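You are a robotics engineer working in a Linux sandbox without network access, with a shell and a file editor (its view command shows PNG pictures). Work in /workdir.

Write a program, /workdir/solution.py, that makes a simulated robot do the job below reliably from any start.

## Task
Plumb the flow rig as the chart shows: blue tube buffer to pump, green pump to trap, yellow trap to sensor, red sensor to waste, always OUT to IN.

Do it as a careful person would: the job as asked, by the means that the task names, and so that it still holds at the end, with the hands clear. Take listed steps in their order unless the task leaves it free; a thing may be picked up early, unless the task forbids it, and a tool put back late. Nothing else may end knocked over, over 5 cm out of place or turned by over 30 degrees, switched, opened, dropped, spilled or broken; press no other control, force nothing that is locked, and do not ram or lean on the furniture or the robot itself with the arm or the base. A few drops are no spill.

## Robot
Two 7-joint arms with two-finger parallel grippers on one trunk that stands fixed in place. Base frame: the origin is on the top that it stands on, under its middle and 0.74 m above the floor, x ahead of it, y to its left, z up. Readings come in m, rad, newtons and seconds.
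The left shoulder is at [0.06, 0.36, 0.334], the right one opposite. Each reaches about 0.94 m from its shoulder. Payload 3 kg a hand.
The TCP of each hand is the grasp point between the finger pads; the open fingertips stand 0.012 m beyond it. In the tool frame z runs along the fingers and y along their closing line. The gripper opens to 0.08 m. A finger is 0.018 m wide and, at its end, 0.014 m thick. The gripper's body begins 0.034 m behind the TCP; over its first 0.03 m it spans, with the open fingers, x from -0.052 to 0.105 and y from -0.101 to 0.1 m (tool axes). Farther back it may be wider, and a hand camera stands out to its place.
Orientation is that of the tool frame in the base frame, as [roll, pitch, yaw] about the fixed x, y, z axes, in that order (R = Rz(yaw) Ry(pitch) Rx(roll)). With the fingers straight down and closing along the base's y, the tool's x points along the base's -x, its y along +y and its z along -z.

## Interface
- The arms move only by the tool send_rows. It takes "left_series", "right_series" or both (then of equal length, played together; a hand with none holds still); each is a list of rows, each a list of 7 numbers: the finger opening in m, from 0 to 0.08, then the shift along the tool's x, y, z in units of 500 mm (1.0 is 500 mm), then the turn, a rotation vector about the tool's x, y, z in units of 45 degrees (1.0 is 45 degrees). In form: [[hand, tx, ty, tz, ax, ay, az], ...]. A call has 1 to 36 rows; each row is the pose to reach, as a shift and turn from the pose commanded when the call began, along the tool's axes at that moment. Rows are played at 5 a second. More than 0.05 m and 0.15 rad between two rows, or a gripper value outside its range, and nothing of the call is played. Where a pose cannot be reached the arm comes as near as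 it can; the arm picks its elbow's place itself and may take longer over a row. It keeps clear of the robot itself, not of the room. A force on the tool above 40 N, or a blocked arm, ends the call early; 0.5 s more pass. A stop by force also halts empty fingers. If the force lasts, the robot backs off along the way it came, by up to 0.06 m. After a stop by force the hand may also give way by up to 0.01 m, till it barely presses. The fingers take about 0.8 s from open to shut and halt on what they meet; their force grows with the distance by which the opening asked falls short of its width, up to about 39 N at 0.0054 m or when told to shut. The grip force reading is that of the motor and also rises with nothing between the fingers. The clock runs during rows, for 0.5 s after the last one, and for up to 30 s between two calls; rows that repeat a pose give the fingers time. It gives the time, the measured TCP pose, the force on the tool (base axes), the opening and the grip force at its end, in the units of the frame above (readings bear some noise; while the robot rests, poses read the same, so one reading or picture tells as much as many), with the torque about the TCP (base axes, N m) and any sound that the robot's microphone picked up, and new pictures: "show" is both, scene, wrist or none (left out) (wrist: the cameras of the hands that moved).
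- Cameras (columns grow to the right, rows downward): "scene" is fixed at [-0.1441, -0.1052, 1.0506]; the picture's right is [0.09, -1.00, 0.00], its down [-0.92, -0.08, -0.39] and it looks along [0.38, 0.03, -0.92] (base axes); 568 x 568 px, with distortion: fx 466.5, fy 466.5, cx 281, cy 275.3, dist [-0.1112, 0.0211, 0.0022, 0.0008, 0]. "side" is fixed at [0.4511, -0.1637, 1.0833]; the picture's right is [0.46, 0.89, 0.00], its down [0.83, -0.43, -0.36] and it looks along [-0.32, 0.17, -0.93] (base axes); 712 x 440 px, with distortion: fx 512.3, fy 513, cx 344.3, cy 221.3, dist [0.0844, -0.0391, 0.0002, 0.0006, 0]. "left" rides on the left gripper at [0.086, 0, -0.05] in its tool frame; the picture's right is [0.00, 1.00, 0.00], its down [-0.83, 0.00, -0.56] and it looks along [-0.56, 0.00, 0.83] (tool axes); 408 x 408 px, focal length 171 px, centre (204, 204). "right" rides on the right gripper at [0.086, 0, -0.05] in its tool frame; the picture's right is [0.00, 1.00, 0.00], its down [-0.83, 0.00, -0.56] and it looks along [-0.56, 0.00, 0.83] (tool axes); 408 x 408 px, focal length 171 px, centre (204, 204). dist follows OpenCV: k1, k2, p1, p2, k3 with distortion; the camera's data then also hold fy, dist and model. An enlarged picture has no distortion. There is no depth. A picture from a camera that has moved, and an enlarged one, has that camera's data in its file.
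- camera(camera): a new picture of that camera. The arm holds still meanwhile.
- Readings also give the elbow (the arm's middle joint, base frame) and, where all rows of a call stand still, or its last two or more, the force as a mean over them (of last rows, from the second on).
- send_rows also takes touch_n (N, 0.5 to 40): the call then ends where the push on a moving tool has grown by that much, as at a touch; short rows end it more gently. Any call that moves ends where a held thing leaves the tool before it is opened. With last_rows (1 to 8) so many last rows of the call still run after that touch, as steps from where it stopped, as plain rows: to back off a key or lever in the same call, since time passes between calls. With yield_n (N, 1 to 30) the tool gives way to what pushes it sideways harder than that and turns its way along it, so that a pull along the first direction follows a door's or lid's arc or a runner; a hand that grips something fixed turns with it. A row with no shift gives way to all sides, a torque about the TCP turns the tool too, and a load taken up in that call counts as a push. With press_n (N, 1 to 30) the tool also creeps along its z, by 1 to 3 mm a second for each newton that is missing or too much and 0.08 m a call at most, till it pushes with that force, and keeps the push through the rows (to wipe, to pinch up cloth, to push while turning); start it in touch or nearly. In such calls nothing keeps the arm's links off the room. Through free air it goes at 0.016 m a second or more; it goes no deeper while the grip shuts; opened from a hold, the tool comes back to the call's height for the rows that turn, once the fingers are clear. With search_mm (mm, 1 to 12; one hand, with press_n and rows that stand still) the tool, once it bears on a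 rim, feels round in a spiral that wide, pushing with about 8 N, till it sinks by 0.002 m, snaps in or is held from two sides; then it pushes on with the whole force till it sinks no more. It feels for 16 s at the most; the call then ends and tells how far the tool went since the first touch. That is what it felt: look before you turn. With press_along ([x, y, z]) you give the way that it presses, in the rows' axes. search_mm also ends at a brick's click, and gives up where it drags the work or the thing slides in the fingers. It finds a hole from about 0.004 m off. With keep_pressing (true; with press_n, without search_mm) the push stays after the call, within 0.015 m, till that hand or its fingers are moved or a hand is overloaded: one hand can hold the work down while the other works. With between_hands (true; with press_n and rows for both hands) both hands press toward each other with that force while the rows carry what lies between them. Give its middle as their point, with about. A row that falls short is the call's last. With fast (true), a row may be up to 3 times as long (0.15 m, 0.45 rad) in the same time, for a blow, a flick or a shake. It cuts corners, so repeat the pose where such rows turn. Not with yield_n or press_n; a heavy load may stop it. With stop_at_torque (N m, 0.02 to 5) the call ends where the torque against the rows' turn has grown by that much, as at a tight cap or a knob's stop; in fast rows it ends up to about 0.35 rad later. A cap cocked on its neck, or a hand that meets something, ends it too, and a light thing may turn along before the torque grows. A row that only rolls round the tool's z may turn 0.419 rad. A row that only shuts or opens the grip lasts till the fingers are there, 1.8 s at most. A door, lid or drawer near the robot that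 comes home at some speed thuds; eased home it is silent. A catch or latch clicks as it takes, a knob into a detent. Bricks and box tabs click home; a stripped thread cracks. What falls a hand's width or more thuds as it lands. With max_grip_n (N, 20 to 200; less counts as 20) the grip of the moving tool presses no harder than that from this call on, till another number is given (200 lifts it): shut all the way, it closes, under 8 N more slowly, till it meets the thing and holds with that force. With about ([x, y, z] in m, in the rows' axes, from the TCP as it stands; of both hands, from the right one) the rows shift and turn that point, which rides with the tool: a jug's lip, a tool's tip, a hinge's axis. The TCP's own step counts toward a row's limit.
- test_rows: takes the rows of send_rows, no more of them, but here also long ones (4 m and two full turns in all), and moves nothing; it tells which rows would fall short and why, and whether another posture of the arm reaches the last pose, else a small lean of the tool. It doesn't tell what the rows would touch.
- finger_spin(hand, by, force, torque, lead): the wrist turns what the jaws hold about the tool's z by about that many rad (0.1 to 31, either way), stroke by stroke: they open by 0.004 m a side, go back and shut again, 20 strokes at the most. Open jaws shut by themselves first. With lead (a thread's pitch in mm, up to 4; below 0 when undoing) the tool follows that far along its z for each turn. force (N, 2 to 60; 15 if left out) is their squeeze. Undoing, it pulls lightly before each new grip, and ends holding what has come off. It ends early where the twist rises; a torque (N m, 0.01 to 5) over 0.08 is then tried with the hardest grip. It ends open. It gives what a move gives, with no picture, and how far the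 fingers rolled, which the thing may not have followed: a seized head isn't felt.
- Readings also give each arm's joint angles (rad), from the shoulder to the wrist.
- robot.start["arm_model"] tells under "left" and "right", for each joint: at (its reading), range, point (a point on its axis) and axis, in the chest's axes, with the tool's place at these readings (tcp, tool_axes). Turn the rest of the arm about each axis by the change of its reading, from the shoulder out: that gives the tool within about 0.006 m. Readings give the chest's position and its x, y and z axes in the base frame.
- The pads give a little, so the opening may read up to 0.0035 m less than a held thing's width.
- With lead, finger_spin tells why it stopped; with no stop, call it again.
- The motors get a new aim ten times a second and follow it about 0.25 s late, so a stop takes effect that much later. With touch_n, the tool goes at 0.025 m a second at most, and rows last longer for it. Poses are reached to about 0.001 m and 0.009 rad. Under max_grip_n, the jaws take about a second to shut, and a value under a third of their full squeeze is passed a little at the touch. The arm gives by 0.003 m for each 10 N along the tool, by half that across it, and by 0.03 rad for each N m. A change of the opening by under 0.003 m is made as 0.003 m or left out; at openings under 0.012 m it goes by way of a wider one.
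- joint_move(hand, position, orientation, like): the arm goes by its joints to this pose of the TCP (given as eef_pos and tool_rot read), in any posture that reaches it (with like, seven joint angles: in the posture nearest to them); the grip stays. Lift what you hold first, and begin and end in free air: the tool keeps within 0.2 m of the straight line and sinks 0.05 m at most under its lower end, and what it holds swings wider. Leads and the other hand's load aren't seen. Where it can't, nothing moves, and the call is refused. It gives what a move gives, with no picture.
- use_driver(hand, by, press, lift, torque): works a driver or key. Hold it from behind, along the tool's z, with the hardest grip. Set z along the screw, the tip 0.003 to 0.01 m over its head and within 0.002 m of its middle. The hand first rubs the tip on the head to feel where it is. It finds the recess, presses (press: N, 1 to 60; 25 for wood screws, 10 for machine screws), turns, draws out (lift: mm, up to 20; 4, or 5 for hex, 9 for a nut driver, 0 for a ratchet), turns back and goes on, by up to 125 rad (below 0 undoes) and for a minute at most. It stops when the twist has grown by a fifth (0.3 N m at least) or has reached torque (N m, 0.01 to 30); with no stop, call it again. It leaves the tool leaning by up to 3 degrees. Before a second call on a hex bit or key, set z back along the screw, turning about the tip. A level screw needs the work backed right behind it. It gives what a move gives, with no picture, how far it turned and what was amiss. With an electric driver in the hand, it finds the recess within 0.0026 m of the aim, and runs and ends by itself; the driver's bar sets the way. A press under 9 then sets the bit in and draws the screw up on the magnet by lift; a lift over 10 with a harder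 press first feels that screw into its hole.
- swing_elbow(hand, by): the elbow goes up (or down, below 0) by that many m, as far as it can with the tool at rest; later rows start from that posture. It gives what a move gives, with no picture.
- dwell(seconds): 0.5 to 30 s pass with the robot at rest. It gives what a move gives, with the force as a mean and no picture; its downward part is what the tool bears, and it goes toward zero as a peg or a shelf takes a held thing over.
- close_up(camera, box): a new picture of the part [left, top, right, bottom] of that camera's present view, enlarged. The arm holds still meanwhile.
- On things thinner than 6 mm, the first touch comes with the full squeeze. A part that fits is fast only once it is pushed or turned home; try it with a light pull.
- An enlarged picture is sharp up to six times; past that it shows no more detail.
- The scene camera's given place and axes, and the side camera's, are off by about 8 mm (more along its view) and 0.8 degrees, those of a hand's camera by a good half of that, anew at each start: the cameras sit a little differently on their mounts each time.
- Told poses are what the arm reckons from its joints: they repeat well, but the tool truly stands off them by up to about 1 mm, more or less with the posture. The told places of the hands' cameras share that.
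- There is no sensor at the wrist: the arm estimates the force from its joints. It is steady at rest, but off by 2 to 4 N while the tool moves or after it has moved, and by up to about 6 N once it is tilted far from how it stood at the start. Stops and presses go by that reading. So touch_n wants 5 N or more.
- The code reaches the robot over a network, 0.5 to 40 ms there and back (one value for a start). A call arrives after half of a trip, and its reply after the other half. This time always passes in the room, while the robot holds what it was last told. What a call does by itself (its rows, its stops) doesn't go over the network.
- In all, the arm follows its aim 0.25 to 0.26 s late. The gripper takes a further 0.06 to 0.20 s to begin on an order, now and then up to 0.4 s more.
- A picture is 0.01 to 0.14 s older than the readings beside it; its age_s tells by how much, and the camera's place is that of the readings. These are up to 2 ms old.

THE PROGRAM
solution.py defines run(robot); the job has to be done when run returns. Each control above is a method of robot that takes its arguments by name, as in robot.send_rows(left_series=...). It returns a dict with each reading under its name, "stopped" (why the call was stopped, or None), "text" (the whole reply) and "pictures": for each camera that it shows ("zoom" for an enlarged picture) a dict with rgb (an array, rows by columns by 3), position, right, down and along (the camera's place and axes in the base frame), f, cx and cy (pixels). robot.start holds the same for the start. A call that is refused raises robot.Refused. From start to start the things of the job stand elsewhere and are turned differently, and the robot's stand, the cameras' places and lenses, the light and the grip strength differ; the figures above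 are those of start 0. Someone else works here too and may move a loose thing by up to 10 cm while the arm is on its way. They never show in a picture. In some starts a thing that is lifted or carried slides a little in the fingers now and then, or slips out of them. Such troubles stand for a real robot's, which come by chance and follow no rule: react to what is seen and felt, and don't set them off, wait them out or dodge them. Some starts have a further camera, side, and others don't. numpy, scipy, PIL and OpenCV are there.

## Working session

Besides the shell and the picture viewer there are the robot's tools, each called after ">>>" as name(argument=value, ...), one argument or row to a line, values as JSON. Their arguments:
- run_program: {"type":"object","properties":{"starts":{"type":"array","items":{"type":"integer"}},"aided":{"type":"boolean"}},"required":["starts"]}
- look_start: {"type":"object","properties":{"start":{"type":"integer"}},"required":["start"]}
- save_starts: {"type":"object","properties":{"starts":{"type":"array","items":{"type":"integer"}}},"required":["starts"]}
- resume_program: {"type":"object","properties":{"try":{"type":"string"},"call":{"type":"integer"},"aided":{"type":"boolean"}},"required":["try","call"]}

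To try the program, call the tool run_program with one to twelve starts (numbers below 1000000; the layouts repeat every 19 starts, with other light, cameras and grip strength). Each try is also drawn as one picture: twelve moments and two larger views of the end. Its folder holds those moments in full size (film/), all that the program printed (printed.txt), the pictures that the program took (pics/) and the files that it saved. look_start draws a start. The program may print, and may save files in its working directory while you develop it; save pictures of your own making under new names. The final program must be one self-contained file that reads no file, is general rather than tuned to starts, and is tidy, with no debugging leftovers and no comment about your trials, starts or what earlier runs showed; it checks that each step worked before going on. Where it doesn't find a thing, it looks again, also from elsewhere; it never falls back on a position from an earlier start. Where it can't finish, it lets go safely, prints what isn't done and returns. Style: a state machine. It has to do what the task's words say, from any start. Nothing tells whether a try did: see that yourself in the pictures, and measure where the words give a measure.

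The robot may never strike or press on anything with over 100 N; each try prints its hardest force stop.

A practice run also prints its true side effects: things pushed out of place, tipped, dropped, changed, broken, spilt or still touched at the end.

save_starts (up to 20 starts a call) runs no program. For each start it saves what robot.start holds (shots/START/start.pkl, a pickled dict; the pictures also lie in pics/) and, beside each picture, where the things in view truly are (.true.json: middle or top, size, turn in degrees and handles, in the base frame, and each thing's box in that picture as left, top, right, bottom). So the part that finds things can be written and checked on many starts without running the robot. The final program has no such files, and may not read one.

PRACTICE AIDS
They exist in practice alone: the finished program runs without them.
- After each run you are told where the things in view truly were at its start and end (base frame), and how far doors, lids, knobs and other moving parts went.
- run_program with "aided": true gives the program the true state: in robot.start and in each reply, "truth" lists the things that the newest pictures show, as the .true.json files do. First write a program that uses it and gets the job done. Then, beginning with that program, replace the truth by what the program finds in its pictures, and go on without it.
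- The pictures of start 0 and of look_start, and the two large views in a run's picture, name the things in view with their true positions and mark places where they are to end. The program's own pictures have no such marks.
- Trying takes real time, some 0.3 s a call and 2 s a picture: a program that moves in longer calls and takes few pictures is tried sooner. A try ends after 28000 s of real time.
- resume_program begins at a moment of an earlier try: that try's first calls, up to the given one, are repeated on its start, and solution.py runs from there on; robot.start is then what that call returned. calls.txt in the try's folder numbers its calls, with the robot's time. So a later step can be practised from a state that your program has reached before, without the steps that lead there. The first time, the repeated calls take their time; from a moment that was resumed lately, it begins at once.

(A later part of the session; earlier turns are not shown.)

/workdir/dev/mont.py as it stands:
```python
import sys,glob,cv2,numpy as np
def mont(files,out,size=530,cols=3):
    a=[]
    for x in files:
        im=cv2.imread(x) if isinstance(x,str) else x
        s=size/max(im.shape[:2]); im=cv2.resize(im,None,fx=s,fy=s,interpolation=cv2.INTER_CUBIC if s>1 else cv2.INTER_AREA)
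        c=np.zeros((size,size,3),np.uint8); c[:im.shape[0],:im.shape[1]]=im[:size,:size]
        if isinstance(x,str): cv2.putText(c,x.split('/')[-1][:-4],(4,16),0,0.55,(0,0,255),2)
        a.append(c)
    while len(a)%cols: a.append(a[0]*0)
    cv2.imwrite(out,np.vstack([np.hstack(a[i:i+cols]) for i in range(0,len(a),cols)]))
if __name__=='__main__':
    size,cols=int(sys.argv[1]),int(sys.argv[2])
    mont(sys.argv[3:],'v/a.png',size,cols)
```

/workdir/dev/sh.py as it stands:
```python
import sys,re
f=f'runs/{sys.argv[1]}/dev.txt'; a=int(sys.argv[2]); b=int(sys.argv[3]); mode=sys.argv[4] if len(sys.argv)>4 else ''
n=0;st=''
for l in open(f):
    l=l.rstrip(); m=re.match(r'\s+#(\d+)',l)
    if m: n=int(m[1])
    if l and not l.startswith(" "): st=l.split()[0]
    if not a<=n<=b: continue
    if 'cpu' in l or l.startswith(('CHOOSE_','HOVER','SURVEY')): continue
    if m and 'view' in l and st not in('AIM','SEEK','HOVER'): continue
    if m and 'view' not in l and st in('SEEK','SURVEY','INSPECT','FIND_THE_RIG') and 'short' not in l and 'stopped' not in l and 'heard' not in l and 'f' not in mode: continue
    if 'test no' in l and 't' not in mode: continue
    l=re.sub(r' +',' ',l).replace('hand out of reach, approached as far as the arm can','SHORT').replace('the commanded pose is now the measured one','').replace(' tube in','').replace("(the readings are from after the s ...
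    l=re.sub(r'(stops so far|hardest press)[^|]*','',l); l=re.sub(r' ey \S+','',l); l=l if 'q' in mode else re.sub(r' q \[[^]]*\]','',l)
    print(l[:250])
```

View /workdir/v/a.png

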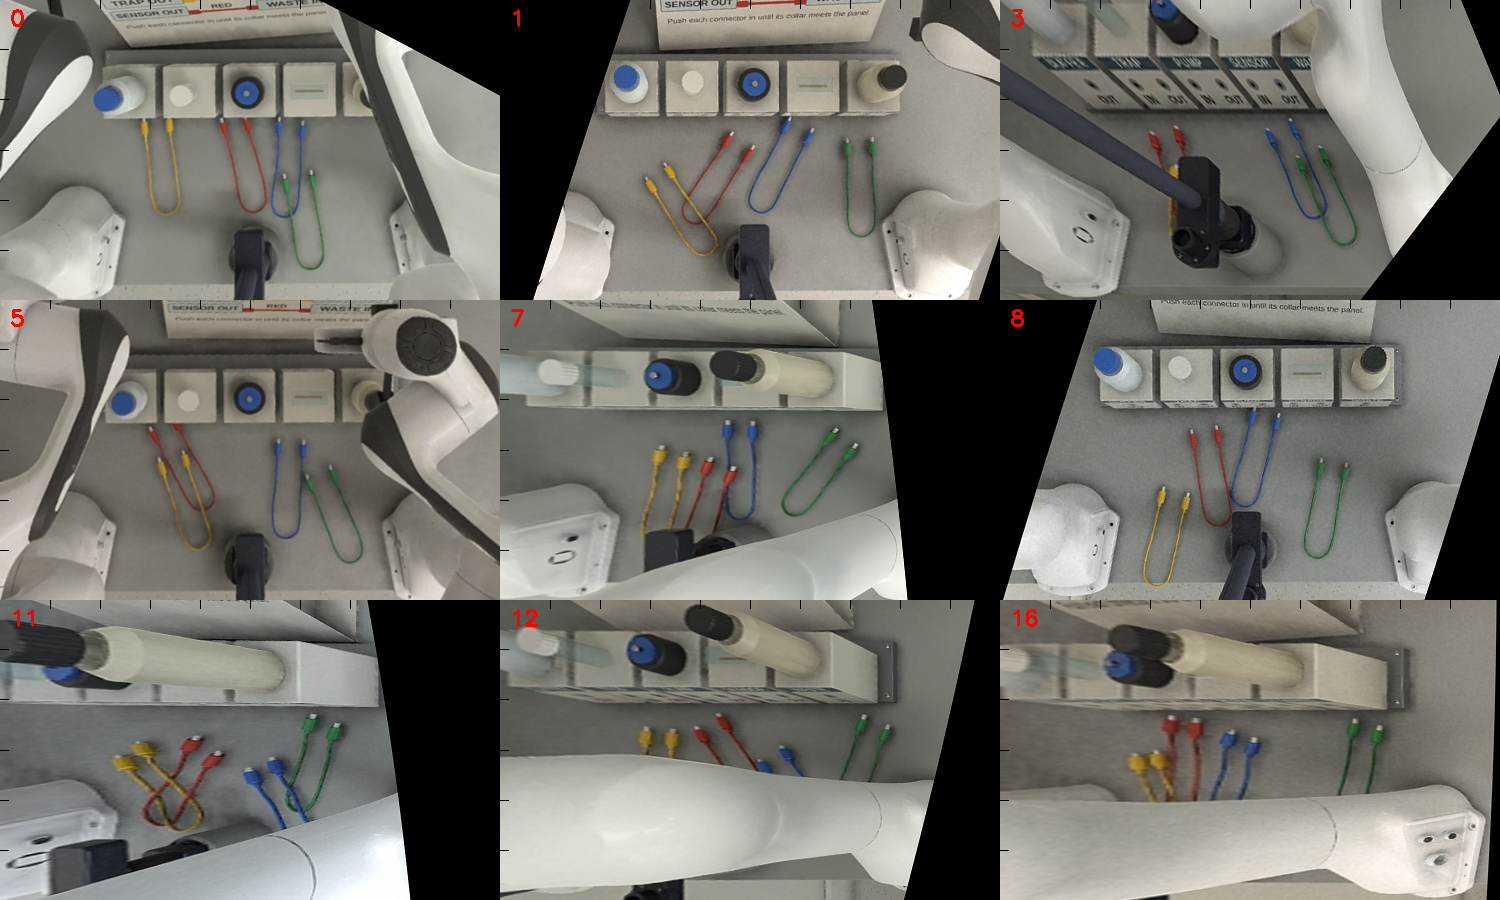

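```bash
cd /workdir && for s in 30 32 35 36 37 33 34; do echo "== $s"; python3 dev/sum.py 024_start$s | grep -E "^#[0-9]+ (r|y):" | awk '{k=$2; if ($0 !~ /G\(/ && k==p) n++; else print; p=k}' | cut -c1-250; done
```

```text
== 30
#237 y:SENSI r v44 c(167,233,6 h36 p0 q94) c(196,194,6 h36 p0 q81) G(y36 t22 s-7 $0.9 plug side14,-19) w11.9 w11.9 aim48 P <snap@261>
#270 y:TRAPO r v50 c(185,230,6 h72 p0 q93) G(y72 t26 s-11 $1.5 plug) w11.5 w11.5 aim54 P <snap@330>
#342 r:WASTI l v56 c(192,-60,6 h-69 p0 q90) c(269,-7,6 h-46 p0 q85) G(y-39 t22 s-1 $4.2 side-5,-19) w11.9 w11.9 L(219,-134,41 y-0 t22)(218,-136,17 y-0 t22)
#366 r:WASTI l v60 c(211,-128,6 h-54 p0 q90) G(y-24 t7 s-7 $2.7) w11.6 w11.6 L(213,-180,41 y-0 t7)(212,-180,16 y0 t7)
#390 r:WASTI l v64 c(193,-163,6 h-47 p0 q89) G(y-27 t26 s-7 $1.1 plug) w11.8 w11.8 aim68 P <snap@414>
#419 r:SENSO l v70 c(269,14,9 h-44 p-16 q83) G(y-19 t13 s-57 $8.8 side2,6)
#437 r:SENSO l v75 c(269,14,9 h-44 p-16 q83) G(y-9 t13 s-57 $8.7 side10,11) w2.7 w2.7 L(170,-82,76 y-3 t6)(166,-89,75 y-2 t6)(165,-94,76 y-2 t6)(164,-96,76 y-2 t6)(162,-99,76 y-2 t5)(162,-102,76 y-2 t5)(160,-105,28 y-1 t5) !the tube is caught [RECOVE
#470 r:SENSO l v80 c(223,-100,36 h-3 p14 q86) G(y-3 t22 s-7 $6.1 plug) w11.1 w11.1 aim84 P !the connector slipped out [RECOVER]
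#580 r:SENSO r v106 c(248,-120,15 h174 p37 q81) G(y-6 t22 s5 $4.9) w11.8 w11.8 L(235,-118,28 y-6 t22)
#879 r:SENSO l v179 c(245,-105,14 h4 p-36 q89) G(y14 t13 s-16 $5.7 side3,-12) moved[-3.0, -0.0]q0.67
#943 r:SENSO r v196 c(242,-106,16 h-179 p37 q79) G(y21 t26 s5 $14.2 side4,-11) w4.8
#970 r:SENSO r v201 c(254,-97,12 h13 p-26 q84) G(y-33 t13 s-57 $5.0) w3.1 w3.1 L(172,-60,40 y-0 t13)(172,-60,19 y-0 t13) [INSPECT] <pop, thud@997> [INSPECT]
#1023 r:WASTI l v212 c(239,71,48 h67 p-2 q91) c(265,-10,6 h28 p0 q82) G(y-30 t-0 s-69 $6.3 side4,-9)
#1039 r:WASTI l v217 c(231,68,46 h69 p2 q90) c(266,-11,6 h28 p0 q82) G(y-29 t-0 s-69 $8.3 side7,-4) w0.0
#1059 r:WASTI l v222 c(223,65,46 h78 p4 q91) c(264,-25,9 h6 p-16 q75) G(y-4 t26 s-16 $8.3 side-17,-11) moved[-3.4, -0.0]q0.69
#1078 r:WASTI l v227 c(222,64,46 h78 p5 q89) G(y-28 t-0 s-81 $9.5 side-14,8) w2.2 w2.1 L(149,-176,40 y-150 t0)(149,-177,17 y-150 t0)
#1105 r:WASTI l v232 c(220,-164,8 h-39 p-6 q89) G(y-9 t18 s-7 $0.8 plug) moved[-3.0, 1.1]q0.76
#1121 r:WASTI l v237 c(220,-164,8 h-39 p-6 q89) G(y-9 t18 s-7 $0.8 plug) moved[-3.2, 1.0]q0.76 w11.6 w11.6 aim241 P <snap@1145> [RESEAT]
== 32
#323 y:SENSI r v44 c(255,206,6 h2 p0 q93) c(256,156,6 h2 p0 q89) G(y4 t13 s-69 $4.7)
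#339 y:SENSI r v49 c(255,206,6 h2 p0 q93) c(256,156,6 h2 p0 q88) G(y5 t13 s-69 $4.7) w2.6 w2.6 L(138,-61,61 y0 t3)(139,-60,34 y0 t3)
#366 y:SENSI r v54 c(220,-52,6 h-11 p0 q92) G(y-11 t18 s-7 $0.1 plug) w11.5 w11.5 aim58 P <snap@390>
#399 y:TRAPO r v60 c(175,153,6 h46 p0 q91) G(y46 t13 s-7 $2.2 plug) w11.5 w11.5 aim64 P <snap@423>
#432 r:WASTI l v66 c(264,90,6 h10 p0 q90) c(264,29,6 h7 p0 q89) G(y38 t13 s-81 $6.1 side3,10)
#452 r:WASTI l v71 c(264,90,6 h11 p0 q90) c(264,29,6 h7 p0 q90) G(y37 t13 s-81 $6.0 side3,10) w2.4 w2.4 L(161,-58,76 y18 t8)(160,-67,76 y16 t7)(160,-69,76 y15 t7)(160,-59,28 y18 t8) !the tube is caught [RECOVER]
#482 r:WASTI l v76 c(244,77,6 h28 p0 q92) c(235,-10,6 h28 p0 q90) G(y8 t26 s-7 $5.5 plug side-27,21) w11.5 w11.5 aim80 P <snap@506>
#514 r:SENSO l v82 c(260,18,8 h40 p-11 q86) G(y57 t13 s-105 $6.0) w1.9 w1.9 L(118,-150,59 y0 t3)(117,-150,35 y0 t2)
#541 r:SENSO l v87 c(187,-81,30 h48 p18 q87) G(y38 t18 s-11 $0.7 plug) w11.5 w11.5 aim91 P <snap@580> [INSPECT] [RESEAT] [RESEAT] [RESEAT] [INSPECT] [FINISH]
== 35
#172 y:SENSI r v35 c(175,243,6 h13 p0 q94) c(182,200,7 h17 p-4 q84)
#2284 y:TRAPO r v99 c(175,243,6 h13 p0 q94) c(182,200,7 h17 p-5 q84)
#4402 r:WASTI l v163 c(245,126,6 h-7 p0 q95) c(250,175,6 h-5 p0 q91) G(y-16 t-15 s-87 $5.5 side2,6) w2.2 w2.2 L(134,-74,45 y0 t-15)(134,-75,20 y-0 t-15)
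#4432 r:WASTI l v168 c(187,4,21 h55 p-1 q92) c(237,114,7 h33 p-4 q91) G(y3 t22 s-7 $4.0 plug) w11.5 w11.5 !the arm was blocked (arm near th [RECOVER] L(212,-151,43 y0 t26)(211,-150,17 y0 t26)
#4497 r:WASTI l v173 c(219,-155,7 h-45 p-3 q89) G(y-35 t22 s-11 $0.4 plug) w11.5 w11.5 aim177 P <snap@4521>
#4526 r:SENSO l v179 c(196,-51,32 h76 p2 q87) G(y41 t13 s-81 $5.3) w2.5 w2.2 L(127,-135,57 y0 t3)(127,-135,32 y-0 t3)
#4562 r:SENSO l v184 c(207,-116,8 h11 p-5 q85) G(y11 t18 s-7 $0.3 plug side-8,-2) w11.8 w11.8 aim188 P <snap@4586>
#4598 y:TRAPO r v190 c(176,243,6 h13 p0 q94) c(186,201,6 h14 p0 q85)
#6710 y:SENSI r v254 c(175,243,6 h13 p0 q95) c(186,201,6 h14 p0 q85) G(y-6 t-0 s-7 $2.9 side-14,20) w11.5
== 36
#207 y:SENSI r v40 c(136,226,6 h33 p0 q94) c(163,184,7 h34 p-3 q80)
#339 y:SENSI r v44 c(136,226,6 h33 p0 q94) c(163,184,7 h34 p-3 q80) G(y26 t-28 s-69 $5.1) w1.6 w1.6 L(135,-61,46 y-0 t-28) !the connector slipped out [RECOVER]
#476 y:SENSI r v49 c(186,-19,29 h28 p18 q90) G(y28 t18 s-7 $0.3 plug) w11.6 w11.6 aim53 P <snap@500>
#505 y:TRAPO r v55 c(119,137,6 h66 p0 q90) G(y47 t-28 s-105 $6.4)
#521 y:TRAPO r v60 c(119,137,6 h66 p0 q91) G(y48 t-28 s-105 $6.5) w2.4 w2.4 L(99,-45,45 y0 t-28)(99,-46,19 y-0 t-28)
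#548 y:TRAPO r v65 c(186,17,16 h36 p-4 q92) G(y66 t18 s-7 $2.0 plug side-5,2) w11.8 w11.8 aim69 P <snap@572>
#584 r:WASTI l v71 c(261,62,6 h-21 p0 q91) c(245,20,6 h-20 p0 q81) G(y-0 t26 s-7 $7.1 plug) w11.6 w11.6 <pop@609> !the tube is caught [RECOVER] [INSPECT] !the hand doesn't come up [RECOVER]
#624 r:WASTI l v76 c(262,60,6 h-11 p0 q93) c(241,3,6 h-12 p0 q93) G(y-13 t-0 s-45 $4.7 side1,6) w2.2 w2.2 L(174,-135,40 y-0 t-0)(174,-135,15 y-0 t-0)
#651 r:WASTI l v81 c(220,-137,6 h-5 p0 q93) G(y-5 t26 s-7 $0.1 plug) w11.6 w11.6 aim85 P <snap@675>
#680 r:SENSO l v87 c(250,52,8 h41 p-8 q92) G(y35 t13 s-57 $5.2) w2.4 w2.4 L(150,-135,53 y0 t3)(150,-135,28 y0 t3)
#707 r:SENSO l v92 c(216,-106,6 h28 p0 q93) G(y28 t13 s-7 $0.0 plug) w11.6 w11.6 aim96 P <snap@731> [INSPECT]
== 37
#299 y:SENSI r v59 c(119,181,6 h10 p0 q93) c(127,135,6 h12 p0 q81) G(y2 t-15 s-16 $2.4) w12.0 w12.0 L(154,-30,40 y-0 t-15)(154,-30,16 y-0 t-15)
#323 y:SENSI r v63 c(174,-28,6 h-5 p0 q92) G(y-5 t7 s-7 $0.1 plug) w11.6 w11.6 aim67 P <snap@347>
#352 y:TRAPO r v69 c(100,130,6 h75 p0 q93) G(y75 t7 s-11 $2.5 plug) w11.6 w11.6 aim73 P <snap@376>
#385 r:WASTI l v75 c(249,79,6 h31 p0 q88) c(222,120,6 h30 p0 q85) G(y30 t13 s-57 $7.5) w2.8 w2.8 L(163,-150,44 y0 t13)(163,-150,19 y0 t13)
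#415 r:WASTI l v80 c(193,-122,8 h-33 p6 q92) G(y-33 t30 s-7 $1.5 plug) w31.6
#437 r:WASTI l v85 c(193,-122,8 h-33 p7 q92) G(y-33 t18 s5 $2.9) w11.8 w11.8 L(227,-180,41 y0 t11)(226,-180,16 y0 t11)
#461 r:WASTI l v89 c(178,-112,8 h-18 p9 q93) G(y-18 t7 s-7 $2.0) w11.6 w11.6 L(216,-135,42 y-0 t-1)(216,-135,16 y0 t-2)
#485 r:WASTI l v93 c(214,-129,6 h-19 p0 q93) G(y-19 t26 s-7 $0.6 plug) w11.8 w11.8 aim97 P <snap@509>
#514 r:SENSO l v99 c(158,66,8 h82 p-11 q93) G(y69 t-15 s-57 $5.7) w2.8 w2.2 L(147,-135,40 y-0 t-15)(148,-134,15 y-0 t-15)
#541 r:SENSO l v104 c(223,-116,6 h15 p0 q93) G(y15 t7 s-7 $0.1 plug) w11.6 w11.6 aim108 P <snap@565> [INSPECT] [FINISH]
== 33
#289 y:SENSI r v52 c(176,243,6 h18 p0 q94) c(183,199,7 h20 p-3 q82)
#2401 y:TRAPO r v116 c(176,243,6 h18 p0 q94) c(183,199,7 h20 p-3 q82)
#4517 r:WASTI l v180 c(231,109,6 h-1 p0 q94) c(223,160,6 h-5 p0 q89) G(y-1 t26 s-11 $2.1 plug side8,-18) w11.3 w11.3 aim184 L(204,-180,43 y-0 t22)(204,-179,18 y-0 t22)
#4571 r:WASTI l v186 c(214,-181,6 h-37 p0 q89) G(y-37 t26 s-7 $0.1 plug) w12.1 w12.1 aim190 P <snap@4595>
#4600 r:SENSO l v192 c(243,100,10 h63 p-23 q93) G(y43 t13 s-123 $6.5) w2.7 w2.7 L(114,-150,64 y15 t4)(114,-151,40 y15 t3)
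#4637 r:SENSO l v197 c(175,-49,6 h63 p0 q93) G(y43 t7 s-7 $0.7 plug) w11.7 w11.7 aim201 P <snap@4667>
#4676 y:TRAPO r v203 c(172,233,6 h69 p0 q94) G(y69 t26 s-7 $0.9 plug) w11.7 w11.7 aim207 P <snap@4739>
#4747 y:SENSI r v209 c(231,-39,47 h-63 p-1 q91) G(y-33 t26 s-16 $3.8) w11.3 w11.3 L(190,-60,48 y-0 t17)(189,-61,23 y0 t17)
#4778 y:SENSI r v214 c(206,-59,10 h-44 p-22 q88) G(y-14 t-0 s-7 $0.9 plug) w11.7 w11.7 aim218 P <snap@4802> [INSPECT] [FINISH]
== 34
#481 y:SENSI r v98 c(228,199,6 h16 p0 q94) c(236,160,6 h20 p0 q92) G(y16 t26 s-11 $3.8 plug side2,-6) w11.5 w11.5 aim102 P <snap@505>
#514 y:TRAPO r v104 c(257,137,8 h31 p8 q88)
#530 y:TRAPO l v108 c(256,136,8 h30 p7 q91) G(y18 t-0 s-69 $6.2 side25,-23) touch w0.0
#746 r:WASTI l v169 c(226,98,6 h-32 p0 q92) c(198,38,6 h-36 p0 q89) G(y-36 t22 s-11 $1.7 plug side27,10) w11.5 w11.5 aim173 P <snap@773>
#778 r:SENSO l v175 c(195,109,8 h90 p-8 q79) G(y52 t13 s-117 $8.7 side-0,-20) w0.0
#802 r:SENSO l v180 c(196,107,7 h87 p-5 q87) G(y52 t13 s-81 $6.5) w2.2 w2.2 L(126,-135,57 y-0 t3)(127,-135,32 y-0 t3)
#829 r:SENSO l v185 c(203,-78,6 h43 p0 q91) G(y43 t18 s-7 $0.2 plug) w11.5 w11.5 aim189 P <snap@853>
```

```bash
cd /workdir && cat dev/x_reach.py; cat dev/reach.py; cat dev/reachfit.py; python3 dev/reachfit.py 2>&1 | tail -30; cat dev/g.py; cat dev/ld.py; cat dev/sub.py; cat dev/vw.py
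```

```text
import pickle
def run(robot):
    p = Plumber(robot); p.clear_the_way(); arm = p.arms[int(abs(robot.start['left_eef_pos'][0]*1e4)) % 1 + WHICH(robot)]
    p.take_arm(arm); s = arm.side; rng = np.random.default_rng(5 + s); out = []
    arm.move(Pose(np.array([0.205, -0.08 * s, 0.16]), tool_axes(0, -6)))
    for i in range(3500):
        x, y, yaw, tilt = rng.uniform([0.02, -0.3, -115, -30], [0.27, 0.24, 115, 32])
        g = Pose(np.array([x, y * s, 0.015]), tool_axes(yaw * s, tilt))
        t = robot.test_rows(**arm.series([g.at_height(0.076), g.drawn_back(0.04), g]))['text']
        out.append((x, y, yaw, tilt, t))
    pickle.dump((s, out), open('reach.pkl', 'wb'))
def WHICH(robot): return int(robot.start['left_eef_pos'][0] == 0.5252)
import pickle,numpy as np,cv2
exec(open('src/a_model.py').read())
D=[]
for r in ('025_start0','025_start2'):
    s,out=pickle.load(open(f'runs/{r}/reach.pkl','rb'))
    for x,y,yaw,tilt,t in out:
        k=0 if 'fall short' not in t else 1 if 'body' in t else 2
        z=tool_axes(yaw,tilt)[:,2]; w=np.array([x,y,0.015])-0.21*z
        D.append((x,y,yaw,tilt,*w,k,s,'another posture' in t))
D=np.array(D)
if __name__=='__main__':
    print([(s,np.bincount(D[D[:,8]==s,7].astype(int))) for s in (1,-1)])
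    ims=[]
    for lo in np.arange(-115,115,230/8):
        im=np.full((400,400,3),255,np.uint8); px=lambda x,y:(int(190-y*550),int(300-x*700))
        for v in np.arange(-0.3,0.41,0.1): cv2.line(im,px(v,-1),px(v,1),(200,200,200) if abs(v)>.01 else (0,0,0)); cv2.line(im,px(-1,v),px(1,v),(200,200,200) if abs(v)>.01 else (0,0,0))
        for d in D[(D[:,2]>=lo)&(D[:,2]<lo+230/8)]:
            cv2.circle(im,px(d[4],d[5]),2,[(0,160,0),(0,0,255),(255,0,0)][int(d[7])],-1 if d[3]>0 else 1)
        cv2.putText(im,f'yaw {lo:.0f}..{lo+29:.0f}',(5,390),0,0.6,(0,0,0),2); ims.append(im)
    cv2.imwrite('v/a.png',np.vstack([np.hstack(ims[:4]),np.hstack(ims[4:])]))
import sys; sys.path.insert(0,'dev')
from reach import *
from scipy.optimize import minimize
np.set_printoptions(precision=3,suppress=True,linewidth=170)
R=np.array([tool_axes(d[2],d[3]) for d in D]); P=np.c_[D[:,:2],np.full(len(D),0.015)]; ok=D[:,7]==0
W=D[:,4:7]; yaw=D[:,2]; tilt=D[:,3]; Q=P-0.11*R[:,:,2]
def terms(t):
    return np.array([np.linalg.norm(W-[0.06,0.36,0.334],axis=1)-t[0],np.linalg.norm(Q[:,:2]-[0.06,-0.36],axis=1)-t[1],np.linalg.norm(Q[:,:2],axis=1)-t[2],
      W[:,0]+t[3]*W[:,1]-t[4]-t[5]*yaw/100])
def loss(t):
    m=-0.003*np.log(np.exp(-terms(t)/0.003).sum(0)); return np.mean(np.logaddexp(0,-np.where(ok,1,-1)*m/0.008))
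r=minimize(loss,[0.265,0.19,0.13,0.3,0.05,0.2],method='L-BFGS-B'); print(r.x,r.fun)
for x in (r.x,np.round(r.x,2)):
    T=terms(x); m=T.min(0); print(x,np.mean((m>0)==ok))
    for k in range(4): print(k,[(float(lo),round(float(ok[(m>lo)&(m<lo+0.01)&(T.argmin(0)==k)].mean()),2)) for lo in np.round(np.arange(-0.04,0.06,0.01),2)])
[0.265 0.192 0.127 0.396 0.009 0.184] 0.33466783394190863
[0.265 0.192 0.127 0.396 0.009 0.184] 0.8884285714285715
0 [(-0.04, 0.19), (-0.03, 0.18), (-0.02, 0.17), (-0.01, 0.24), (0.0, 0.38), (0.01, 0.81), (0.02, 0.87), (0.03, 0.91), (0.04, 0.98), (0.05, 1.0)]
1 [(-0.04, 0.03), (-0.03, 0.14), (-0.02, 0.27), (-0.01, 0.31), (0.0, 0.57), (0.01, 0.73), (0.02, 0.92), (0.03, 1.0), (0.04, 1.0), (0.05, 1.0)]
2 [(-0.04, 0.01), (-0.03, 0.17), (-0.02, 0.2), (-0.01, 0.42), (0.0, 0.49), (0.01, 0.82), (0.02, 0.93), (0.03, 0.97), (0.04, 0.99), (0.05, 1.0)]
3 [(-0.04, 0.3), (-0.03, 0.21), (-0.02, 0.29), (-0.01, 0.26), (0.0, 0.44), (0.01, 0.53), (0.02, 0.64), (0.03, 0.8), (0.04, 0.68), (0.05, 0.83)]
[0.26 0.19 0.13 0.4  0.01 0.18] 0.8845714285714286
0 [(-0.04, 0.19), (-0.03, 0.15), (-0.02, 0.22), (-0.01, 0.21), (0.0, 0.28), (0.01, 0.66), (0.02, 0.91), (0.03, 0.92), (0.04, 0.94), (0.05, 0.98)]
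1 [(-0.04, 0.01), (-0.03, 0.14), (-0.02, 0.19), (-0.01, 0.33), (0.0, 0.52), (0.01, 0.68), (0.02, 0.91), (0.03, 1.0), (0.04, 1.0), (0.05, 1.0)]
2 [(-0.04, 0.05), (-0.03, 0.19), (-0.02, 0.26), (-0.01, 0.45), (0.0, 0.6), (0.01, 0.81), (0.02, 0.93), (0.03, 0.96), (0.04, 1.0), (0.05, 0.99)]
3 [(-0.04, 0.24), (-0.03, 0.21), (-0.02, 0.27), (-0.01, 0.3), (0.0, 0.42), (0.01, 0.5), (0.02, 0.68), (0.03, 0.77), (0.04, 0.71), (0.05, 0.81)]
exec(open('dev/ld.py').read())
np.set_printoptions(precision=3)
run=sys.argv[1]; L=load(run); ims=[]
for i in map(int,sys.argv[2:]):
    vs=L[i:i+3]; assert all(v['state']=='survey' for v in vs),[v['state'] for v in vs]
    v=vs[0]; rig=Rig(*v['rig']); plugged={PORTS[k] for k in v['plugged']}; V=[mk(x) for x in vs]; port=PORTS[v['port']]
    for w in V:
        for p in plugged: w.hide(rig.seat(p).rims(RELIEF[0], COLLAR[1], COLLAR[2] + 0.0015))
    cs=measure_connectors(V,port.colour,rig,v['target'])
    clouds={c:np.r_[tube_points(V,c,rig),nose_points(V,c,rig,v['target'])] for c in PAINTS}
    others=np.concatenate([c for n,c in clouds.items() if n!=port.colour])
    k=2000; im=np.full((600,600,3),255,np.uint8); ctr=v['target']
    px=lambda p:(int(300-(p[1]-ctr[1])*k),int(200-(p[0]-ctr[0])*k))
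    COL=dict(blue=(255,0,0),green=(0,160,0),yellow=(0,200,230),red=(0,0,255))
    cv2.line(im,px([0.28,1]),px([0.28,-1]),(0,0,0),2)
    for c,cl in clouds.items():
        for j,p in enumerate(cl):
            cv2.circle(im,px(p),int(p[3]*k),COL[c],1)
        for p in cl[::25]: cv2.putText(im,f'{p[2]*1000:.0f}',px(p),0,0.45,(0,0,0),1)
    for c in cs:
        cv2.arrowedLine(im,px(c.at(-0.021)),px(c.at(0.021)),(0,0,0),2)
        t0=time.time(); gs=sorted(possible_grips(c,port,clouds[port.colour],others,rig,plugged,1 if v["cam"]=="left" else -1),key=lambda g:g.cost)
        print(i,port,c.centre,round(heading_of(c.axis)),round(pitch_of(c.axis)),len(gs),round(time.time()-t0,1))
        for g in [g for g in gs if g.fit_to_plug][:2]+[g for g in gs if g.on_collar and not g.fit_to_plug][:2]+[g for g in gs if not g.on_collar][:2]:
            print('    ',round(g.spot,3),g.pose.position,'yaw',round(heading_of(-g.pose.axes[:,0])),'tilt',round(pitch_of(-g.pose.axes[:,0])),'cost',round(g.cost,2),'side',g.sidestep[:2]*1000,'strain',round(strain(g.pose,1 if v["cam"]=="left" else -1),2),g.fit_to_plug)
    ims+=[bgr(V[0])[::-1,::-1],im]
mont(ims,'v/a.png',450,4)
import sys,pickle,time,glob; sys.path.insert(0,'dev')
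exec(open('src/a_model.py').read()+open('src/b_see.py').read()+open('src/c_plan.py').read()+open('src/d_move.py').read())
from mont import mont
np.set_printoptions(precision=1,suppress=True,linewidth=190)
def load(run): return pickle.load(open(f'runs/{run}/log.pkl','rb'))['views']
def mk(v,mount=None):
    return View(dict(v,rgb=cv2.imdecode(v['png'],1)[...,::-1]),v['axes'],v['mount'] if mount is None else mount,v['white'])
def true_conns(v,colour=None):
    out=[]
    for t in v['truth'] or []:
        if t['name']==(colour or v['colour'])+' connector':
            out.append(Connector(np.array(t['centre']),attitude(t['yaw']+90,t['tilt']-90)[:,0]))
    return out
def bgr(V): return (V.rgb[...,::-1]*255).clip(0,255).astype(np.uint8).copy()
def draw(im,V,c,col):
    px=grid(np.arange(408.),np.arange(408.)).reshape(-1,2)
    m=(outline_distance(V,c,px)<0).reshape(408,408).T.astype(np.uint8)
    cv2.drawContours(im,cv2.findContours(m,cv2.RETR_LIST,cv2.CHAIN_APPROX_NONE)[0],-1,col,1)
def sub(f,a,b):
    f=f if '/' in f else 'src/'+{'a':'a_model','b':'b_see','c':'c_plan','d':'d_move','e':'e_job'}[f]+'.py'
    s=open(f).read(); assert s.count(a)==1,(f,a,s.count(a)); open(f,'w').write(s.replace(a,b))
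import sys,pickle,cv2,numpy as np
sys.path.insert(0,'dev')
from mont import mont
L=pickle.load(open(f'runs/{sys.argv[1]}/log.pkl','rb'))['views']
size,cols=int(sys.argv[2]),int(sys.argv[3])
sel=[]
for a in sys.argv[4:]:
    if a.isdigit(): sel.append(int(a))
    elif ':' in a and a[0].isdigit(): sel+=list(range(*[int(x) for x in a.split(':')]))
    else:
        st,*r=a.split(':'); r=[int(x) for x in r]
        sel+=[i for i,v in enumerate(L) if v['state']==st][slice(*r) if r else slice(None)]
ims=[]
for i in sel:
    v=L[i]; im=cv2.imdecode(v['png'],1)[::-1,::-1].copy()
    cv2.putText(im,f"{i} #{v['n']} {v['state']} {v['cam'][0]} p{v['port']}",(4,20),0,0.7,(0,0,255),2); ims.append(im)
mont(ims,'v/a.png',size,cols)
```

```bash
cd /workdir && python3 dev/sum.py 024_start34 | awk '{k=$2; if ($0 !~ /G\(/ && k==p && n++>1) ; else print; if (k!=p) n=0; p=k}' | cut -c1-200 | head -30; python3 dev/g.py 024_start30 56 70 | cut -c1-150; cp v/a.png v/b.png; python3 dev/g.py 024_start34 104 22 | cut -c1-150; python3 -c "
import cv2,numpy as np; cv2.imwrite('v/a.png',np.vstack([cv2.imread('v/b.png'),cv2.imread('v/a.png')]))"
```

```text
#40 b:BUFFO r v11 c(220,-131,6 h-10 p0 q93) c(228,-81,6 h-10 p0 q93) G(y-10 t26 s-7 $0.1 plug) w11.5 aim15 P <snap@62>
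#70 b:PUMPI r v17 c(176,-8,7 h-67 p-5 q90) G(y83 t30 s-1 $6.6) w11.5 w11.5 L(206,104,42 y-30 t26)(205,105,17 y-30 t25)
#127 b:PUMPI r v22 c(218,89,6 h-112 p0 q91)
#143 b:PUMPI l v26 c(217,88,6 h-112 p0 q90)
#367 g:TRAPI l v82 c(96,-140,6 h21 p0 q92) c(114,-186,6 h21 p0 q92) G(y21 t-15 s-7 $1.8) touch w11.5 w11.5 L(199,-30,41 y-0 t-15)(198,-30,15 y-0 t-15)
#391 g:TRAPI l v86 c(205,-30,6 h0 p0 q94) G(y0 t13 s-7 $0.0 plug) w11.5 w11.5 aim90 P <snap@419>
#431 g:PUMPO r v92 c(164,-74,6 h-72 p0 q92) G(y-52 t13 s-7 $1.3 plug) w11.8 w11.8 aim96 P <snap@473>
#481 y:SENSI r v98 c(228,199,6 h16 p0 q94) c(236,160,6 h20 p0 q92) G(y16 t26 s-11 $3.8 plug side2,-6) w11.5 w11.5 aim102 P <snap@505>
#514 y:TRAPO r v104 c(257,137,8 h31 p8 q88)
#530 y:TRAPO l v108 c(256,136,8 h30 p7 q91) G(y18 t-0 s-69 $6.2 side25,-23) touch w0.0
#551 y:TRAPO l v113 c(201,207,8 h63 p7 q69)
#586 y:TRAPO r v117
#746 r:WASTI l v169 c(226,98,6 h-32 p0 q92) c(198,38,6 h-36 p0 q89) G(y-36 t22 s-11 $1.7 plug side27,10) w11.5 w11.5 aim173 P <snap@773>
#778 r:SENSO l v175 c(195,109,8 h90 p-8 q79) G(y52 t13 s-117 $8.7 side-0,-20) w0.0
#802 r:SENSO l v180 c(196,107,7 h87 p-5 q87) G(y52 t13 s-81 $6.5) w2.2 w2.2 L(126,-135,57 y-0 t3)(127,-135,32 y-0 t3)
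#829 r:SENSO l v185 c(203,-78,6 h43 p0 q91) G(y43 t18 s-7 $0.2 plug) w11.5 w11.5 aim189 P <snap@853>
#865 b:PUMPI r v191 c(268,178,6 h-44 p0 q88)
#881 b:PUMPI l v195 c(267,177,7 h-40 p-3 q89)
#897 b:PUMPI r v199 c(268,178,6 h-44 p0 q89)
#1009 b:PUMPI l v227 c(267,176,7 h-40 p-3 q88) G(y0 t13 s-45 $18.3 side0,-24) w2.2 w2.2 L(162,45,52 y0 t3)(162,45,27 y-0 t3)
#1044 b:PUMPI l v232 c(210,80,16 h-118 p-42 q91) G(y32 t18 s-7 $3.9) w11.5 w11.5 L(181,66,46 y-135 t-14)(182,67,21 y-135 t-14)
#1086 b:PUMPI l v237 c(184,82,7 h142 p3 q85) G(y-5 t13 s-33 $6.4) w2.2 w2.2 L(161,28,40 y-150 t3)(160,27,16 y-150 t3)
#1115 b:PUMPI l v242 c(212,74,6 h-149 p0 q89) G(y31 t22 s-7 $3.5) w11.5 w11.5 L(226,28,42 y-15 t22)(226,28,16 y-15 t22)
#1145 b:PUMPI l v247 c(217,43,6 h-173 p0 q91) G(y7 t22 s-7 $3.2) w11.5 w11.5 L(212,42,41 y-15 t22)(212,43,16 y-16 t22)
56 red tube in WASTE IN [ 0.192 -0.06   0.006] -69 0 47 0.2
     -0.001 [ 0.191 -0.059  0.015] yaw -39 tilt 22 cost 4.25 side [ -5.085 -19.03 ] strain 0.4 False
     0.005 [ 0.194 -0.064  0.016] yaw -39 tilt 26 cost 4.63 side [-11.309 -14.004] strain 0.52 False
     -0.057 [ 0.173 -0.006  0.015] yaw -54 tilt 13 cost 7.82 side [-14.414  -0.492] strain 0.48 False
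     -0.057 [ 0.173 -0.006  0.013] yaw -44 tilt 0 cost 10.55 side [-12.584 -12.87 ] strain 0.23 False
56 red tube in WASTE IN [ 0.269 -0.007  0.006] -46 0 18 0.1
     -0.093 [0.208 0.062 0.021] yaw -22 tilt 13 cost 7.14 side [ 7.408 -3.02 ] strain 0.0 False
     -0.093 [0.208 0.062 0.021] yaw -12 tilt 13 cost 9.17 side [ 7.82  -1.688] strain 0.0 False
70 red tube in SENSOR OUT [0.269 0.014 0.009] -44 -16 19 0.1
     -0.057 [0.224 0.042 0.035] yaw -19 tilt 13 cost 8.78 side [1.972 5.667] strain 0.0 False
     -0.057 [0.224 0.042 0.035] yaw -9 tilt 13 cost 8.94 side [ 9.813 10.569] strain 0.0 False
104 yellow tube in TRAP OUT [0.257 0.137 0.008] 31 8 0 0.1
22 blue tube in PUMP IN [0.218 0.089 0.006] -112 0 0 0.1
```

View /workdir/v/a.png

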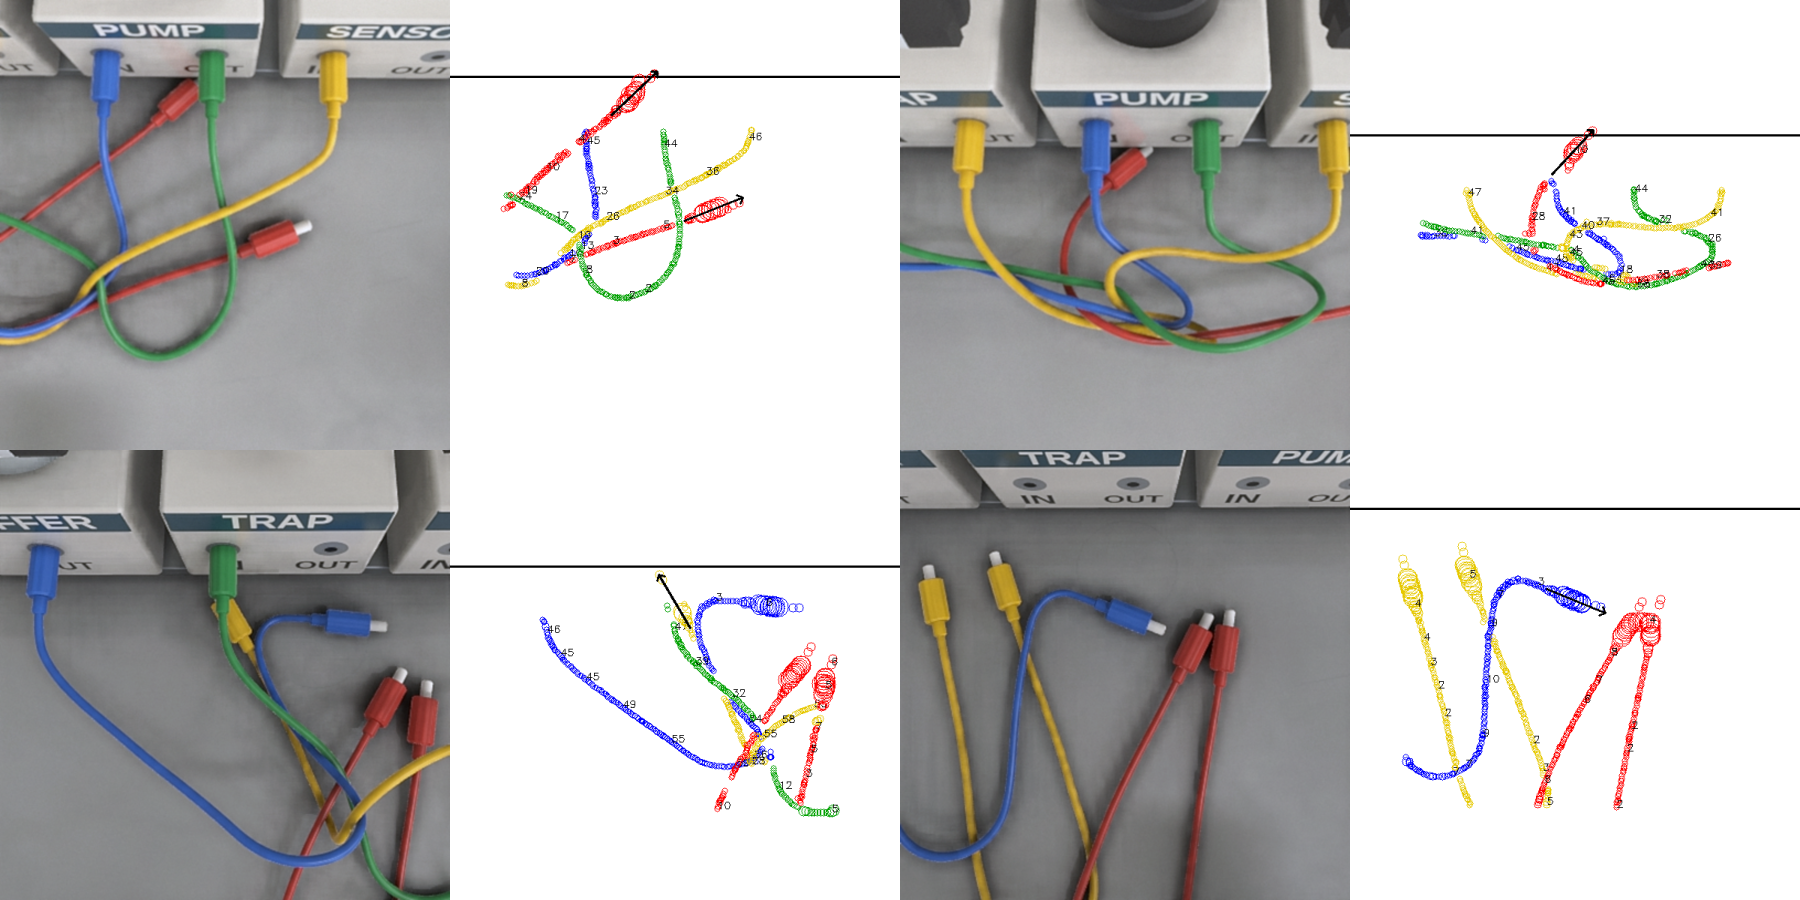

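```bash
cd /workdir && python3 dev/sh.py 024_start36 600 625 | cut -c1-260; echo; python3 dev/sh.py 024_start31 711 722 | cut -c1-260; echo;  python3 dev/sh.py 024_start31 366 374 | cut -c1-260; echo; python3 dev/sh.py 024_start35 4450 4490 | cut -c1-260
```

```text
 #600 457.3 l T p [0.2272 0.0228 0.0375] [-0. 25.9 -0.3] F [2.9, -0.8, 1.2] w 0.0116
 #601 458.5 l p [0.2272 0.0228 0.0374] [-0. 25.9 -0.3] F [2.9, -0.9, 1.3] w 0.0116
CARRY red WASTE IN left
 #603 460.0 l T p [0.2276 0.0228 0.0519] [-0.1 25.9 -0.3] F [1.3, -0.6, 0.9] w 0.0116 stopped in row 2 (left hand): the force on the tool changed by as much as was asked; the commanded pose now lies on the row's line, as far along as the tool got
 #604 461.3 l T p [0.2276 0.0226 0.0592] [-0. 25.9 -0.3] F [1.9, 0.5, 1.6] w 0.0116 stopped in row 1 (left hand): the force on the tool changed by as much as was asked; the commanded pose now lies on the row's line, as far along as the tool got
 #605 462.7 l T p [0.228 0.0154 0.0653] [ 0.1 25.7 -0.1] F [2.4, 1.6, -0.6] w 0.0116 stopped in row 2 (left hand): the force on the tool changed by as much as was asked; the commanded pose now lies on the row's line, as far along as the tool got
 #606 463.9 l T p [0.2283 0.0132 0.0671] [-0.1 25.9 -0.1] F [2.6, 2.3, -1.9] w 0.0116 stopped in row 1 (left hand): the force on the tool changed by as much as was asked; the commanded pose now lies on the row's line, as far along as the tool got
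 #607 465.1 l T p [0.2285 0.0103 0.0677] [-0. 25.8 0.3] F [2.4, 2.5, -3.5] w 0.0116 stopped in row 1 (left hand): the force on the tool changed by as much as was asked; the commanded pose now lies on the row's line, as far along as the tool got
 #608 466.8 l p [0.227 0.0129 0.0683] [-0. 26.2 -1. ] F [3.5, 1.2, -2.3] w 0.0116
 #609 469.3 l T p [0.2267 0.0126 0.0288] [-0.1 26.3 -1. ] F [0.9, -0.9, 2.8] w 0.0116 heard: pop
 #610 470.5 l p [0.2267 0.0126 0.0288] [-0.1 26.3 -1. ] F [0.9, -0.8, 2.8] w 0.0246
 SETBACK the tube is caught
RECOVER red WASTE IN left
 #611 471.4 l p [0.2267 0.0126 0.0288] [-0.1 26.3 -1. ] F [0.9, -0.8, 2.8] w 0.0246
 #612 473.0 l p [0.2266 0.0126 0.059 ] [-0.1 26.3 -1. ] F [0.9, -1.7, 3.0] w 0.0246
SEEK red WASTE IN left
 target [0.2555 0.0405 0.0064]
INSPECT red WASTE IN left
 #614 474.2 l p [0.2325 0.0049 0.1242] [-0.1 20.2 -0.5] F [2.7, -1.0, 1.2] w 0.08 left SHORT: row 3 (row 3: joint 1 at its end (1 is at the shoulder); short by 0.023 m and 0.052 rad)
 #615 475.1 l p [0.2324 0.0031 0.1255] [ 0. 20.1 -1.1] F [2.5, -0.9, 1.7] w 0.08 left SHORT: row 2 (row 2: joint 1 at its end (1 is at the shoulder); short by 0.027 m and 0.07 rad)
 SETBACK the hand doesn't come up
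RECOVER red WASTE IN left
 #616 476.0 l p [0.2328 0.0031 0.1256] [ 0.1 20.1 -1.1] F [2.5, -0.9, 2.2] w 0.08
 #617 476.8 l p [0.2347 0.0021 0.1263] [ 0.1 20.1 -1.1] F [2.1, -2.0, 3.0] w 0.08 left SHORT: row 1 (row 1: joint 1 at its end (1 is at the shoulder); short by 0.013 m and 0.0 rad)
SEEK red WASTE IN left
 #624 view 75
 target [0.2517 0.0316 0.0065]

 #711 768.7 l P p [ 0.2634 -0.1379 0.0567] [-0.5 23.7 0.6] F [-1.4, 2.1, 0.8] w 0.0119 the left went: [0.0076, -0.0002, 0.0011] | heard: snap | stopped in row 3 (left hand): it sank and bears again, or is held from two sides; 
 #712 769.8 l p [ 0.2634 -0.1379 0.0566] [-0.5 23.7 0.6] F [-0.9, 2.4, 0.5] w 0.0227
 #713 771.1 l p [ 0.2533 -0.1384 0.0783] [-0.4 23.7 0.6] F [0.3, 0.6, 0.2] w 0.023
RESEAT red SENSOR OUT left
 #715 773.1 l p [0.2484 0.0269 0.0825] [-0. 26.1 -0.3] F [0.5, 1.0, -0.6] w 0.023 heard: pop
 #716 775.3 l T p [0.2617 0.0258 0.0545] [-0. 26. 0.1] F [2.2, 0.0, 0.8] w 0.023
 #717 781.0 l p [0.2613 0.0255 0.0546] [-0.1 26. 0. ] F [-0.2, -2.4, 0.5] w 0.013
 #718 782.6 l P p [0.2626 0.0258 0.055 ] [-0.5 25.6 0.2] F [-21.4, -1.3, -0.6] w 0.0132
 #719 784.5 l p [0.2624 0.0257 0.0548] [-0.5 25.6 0.2] F [-0.2, 0.2, 0.2] w 0.024
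 #720 785.9 l p [0.2584 0.026 0.0759] [-0.1 26.1 0.3] F [-1.3, -1.4, -0.7] w 0.024
INSPECT blue PUMP IN left

 #366 view 52
TAKE yellow TRAP OUT right
 #367 342.8 r T p [0.1494 0.04 0.0182] [-48.9 -28.1 0.3] F [2.8, 0.5, 2.5] w 0.0265 stopped in row 15 (right hand): the force on the tool changed by as much as was asked; the commanded pose now lies on the row's line, as far along as the tool got
 #368 344.1 r p [0.1494 0.04 0.0185] [-48.9 -28.1 0.3] F [1.7, 1.8, 1.1] w 0.0
 #369 345.4 r p [0.1496 0.04 0.0183] [-48.9 -28.1 0.3] F [2.0, 2.1, 2.8] w 0.0178
 #370 347.0 r p [0.1568 0.0309 0.0392] [-48.9 -28.1 0.3] F [1.3, 0.9, -1.1] w 0.0181
SEEK yellow TRAP OUT right
 #372 350.0 r p [0.2497 0.0197 0.2896] [0.2 0.1 0.2] F [-0.2, 1.5, -0.6] w 0.0797 heard: pop

 #4453 768.6 l p [0.2171 0.109 0.0542] [ 2.7 22.3 -0.2] F [0.1, 1.6, -0.8] w 0.0329
 #4454 view 171
 fit red [ 1.4 0.6 -0.1] -0.4 0.74
TAKE red WASTE IN left
 #4455 771.3 l T p [0.2304 0.1102 0.0172] [ 2.7 22. -0.1] F [-1.0, 0.8, 3.4] w 0.0329
 #4456 772.6 l p [0.2307 0.1106 0.0175] [ 2.8 22. 0. ] F [-0.5, 3.0, 3.8] w 0.0115
 #4457 774.1 l T p [0.2225 0.1097 0.0388] [ 2.7 21.9 -0.1] F [0.3, 1.5, -0.9] w 0.0115
 #4458 775.2 l p [0.2214 0.1102 0.0402] [ 2.8 22. -0.1] F [0.6, 1.4, -0.5] w 0.0115
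CARRY red WASTE IN left
 #4483 785.7 l T p [ 0.2312 -0.0687 0.0747] [ 2.5 23.7 -16.9] F [0.4, 2.6, -2.6] w 0.0115 | stopped in row 12 (left hand): the arm was blocked (arm near the robot's body); 
 SETBACK stopped in row 12 (left hand): the arm was blocked (arm near the robot's body); 
RECOVER red WASTE IN left
 #4484 787.2 l p [ 0.2313 -0.0683 0.1042] [ 2.5 23.7 -16.9] F [0.5, 1.3, -2.6] w 0.0115 
LAY_OUT red WASTE IN left
 #4487 796.5 l T p [ 0.2124 -0.1507 0.0427] [ 0.3 26.4 0. ] F [2.1, 1.3, -0.4] w 0.0115 
 #4488 797.7 l p [ 0.2124 -0.1496 0.0419] [ 0.3 26.4 0. ] F [1.8, 1.0, -0.4] w 0.0115 
 #4489 799.4 l T p [ 0.2114 -0.15 0.0168] [ 0.3 26.4 0. ] F [-0.1, 1.4, 0.1] w 0.0115 
 #4490 800.5 l p [ 0.2116 -0.15 0.017 ] [ 0.3 26.7 0.1] F [-0.1, 1.2, 0.3] w 0.0226 
```

```bash
cd /workdir && python3 dev/vw.py 024_start31 450 4 49 52 53 57 112 113 114 115
```

```text
(no output)
```

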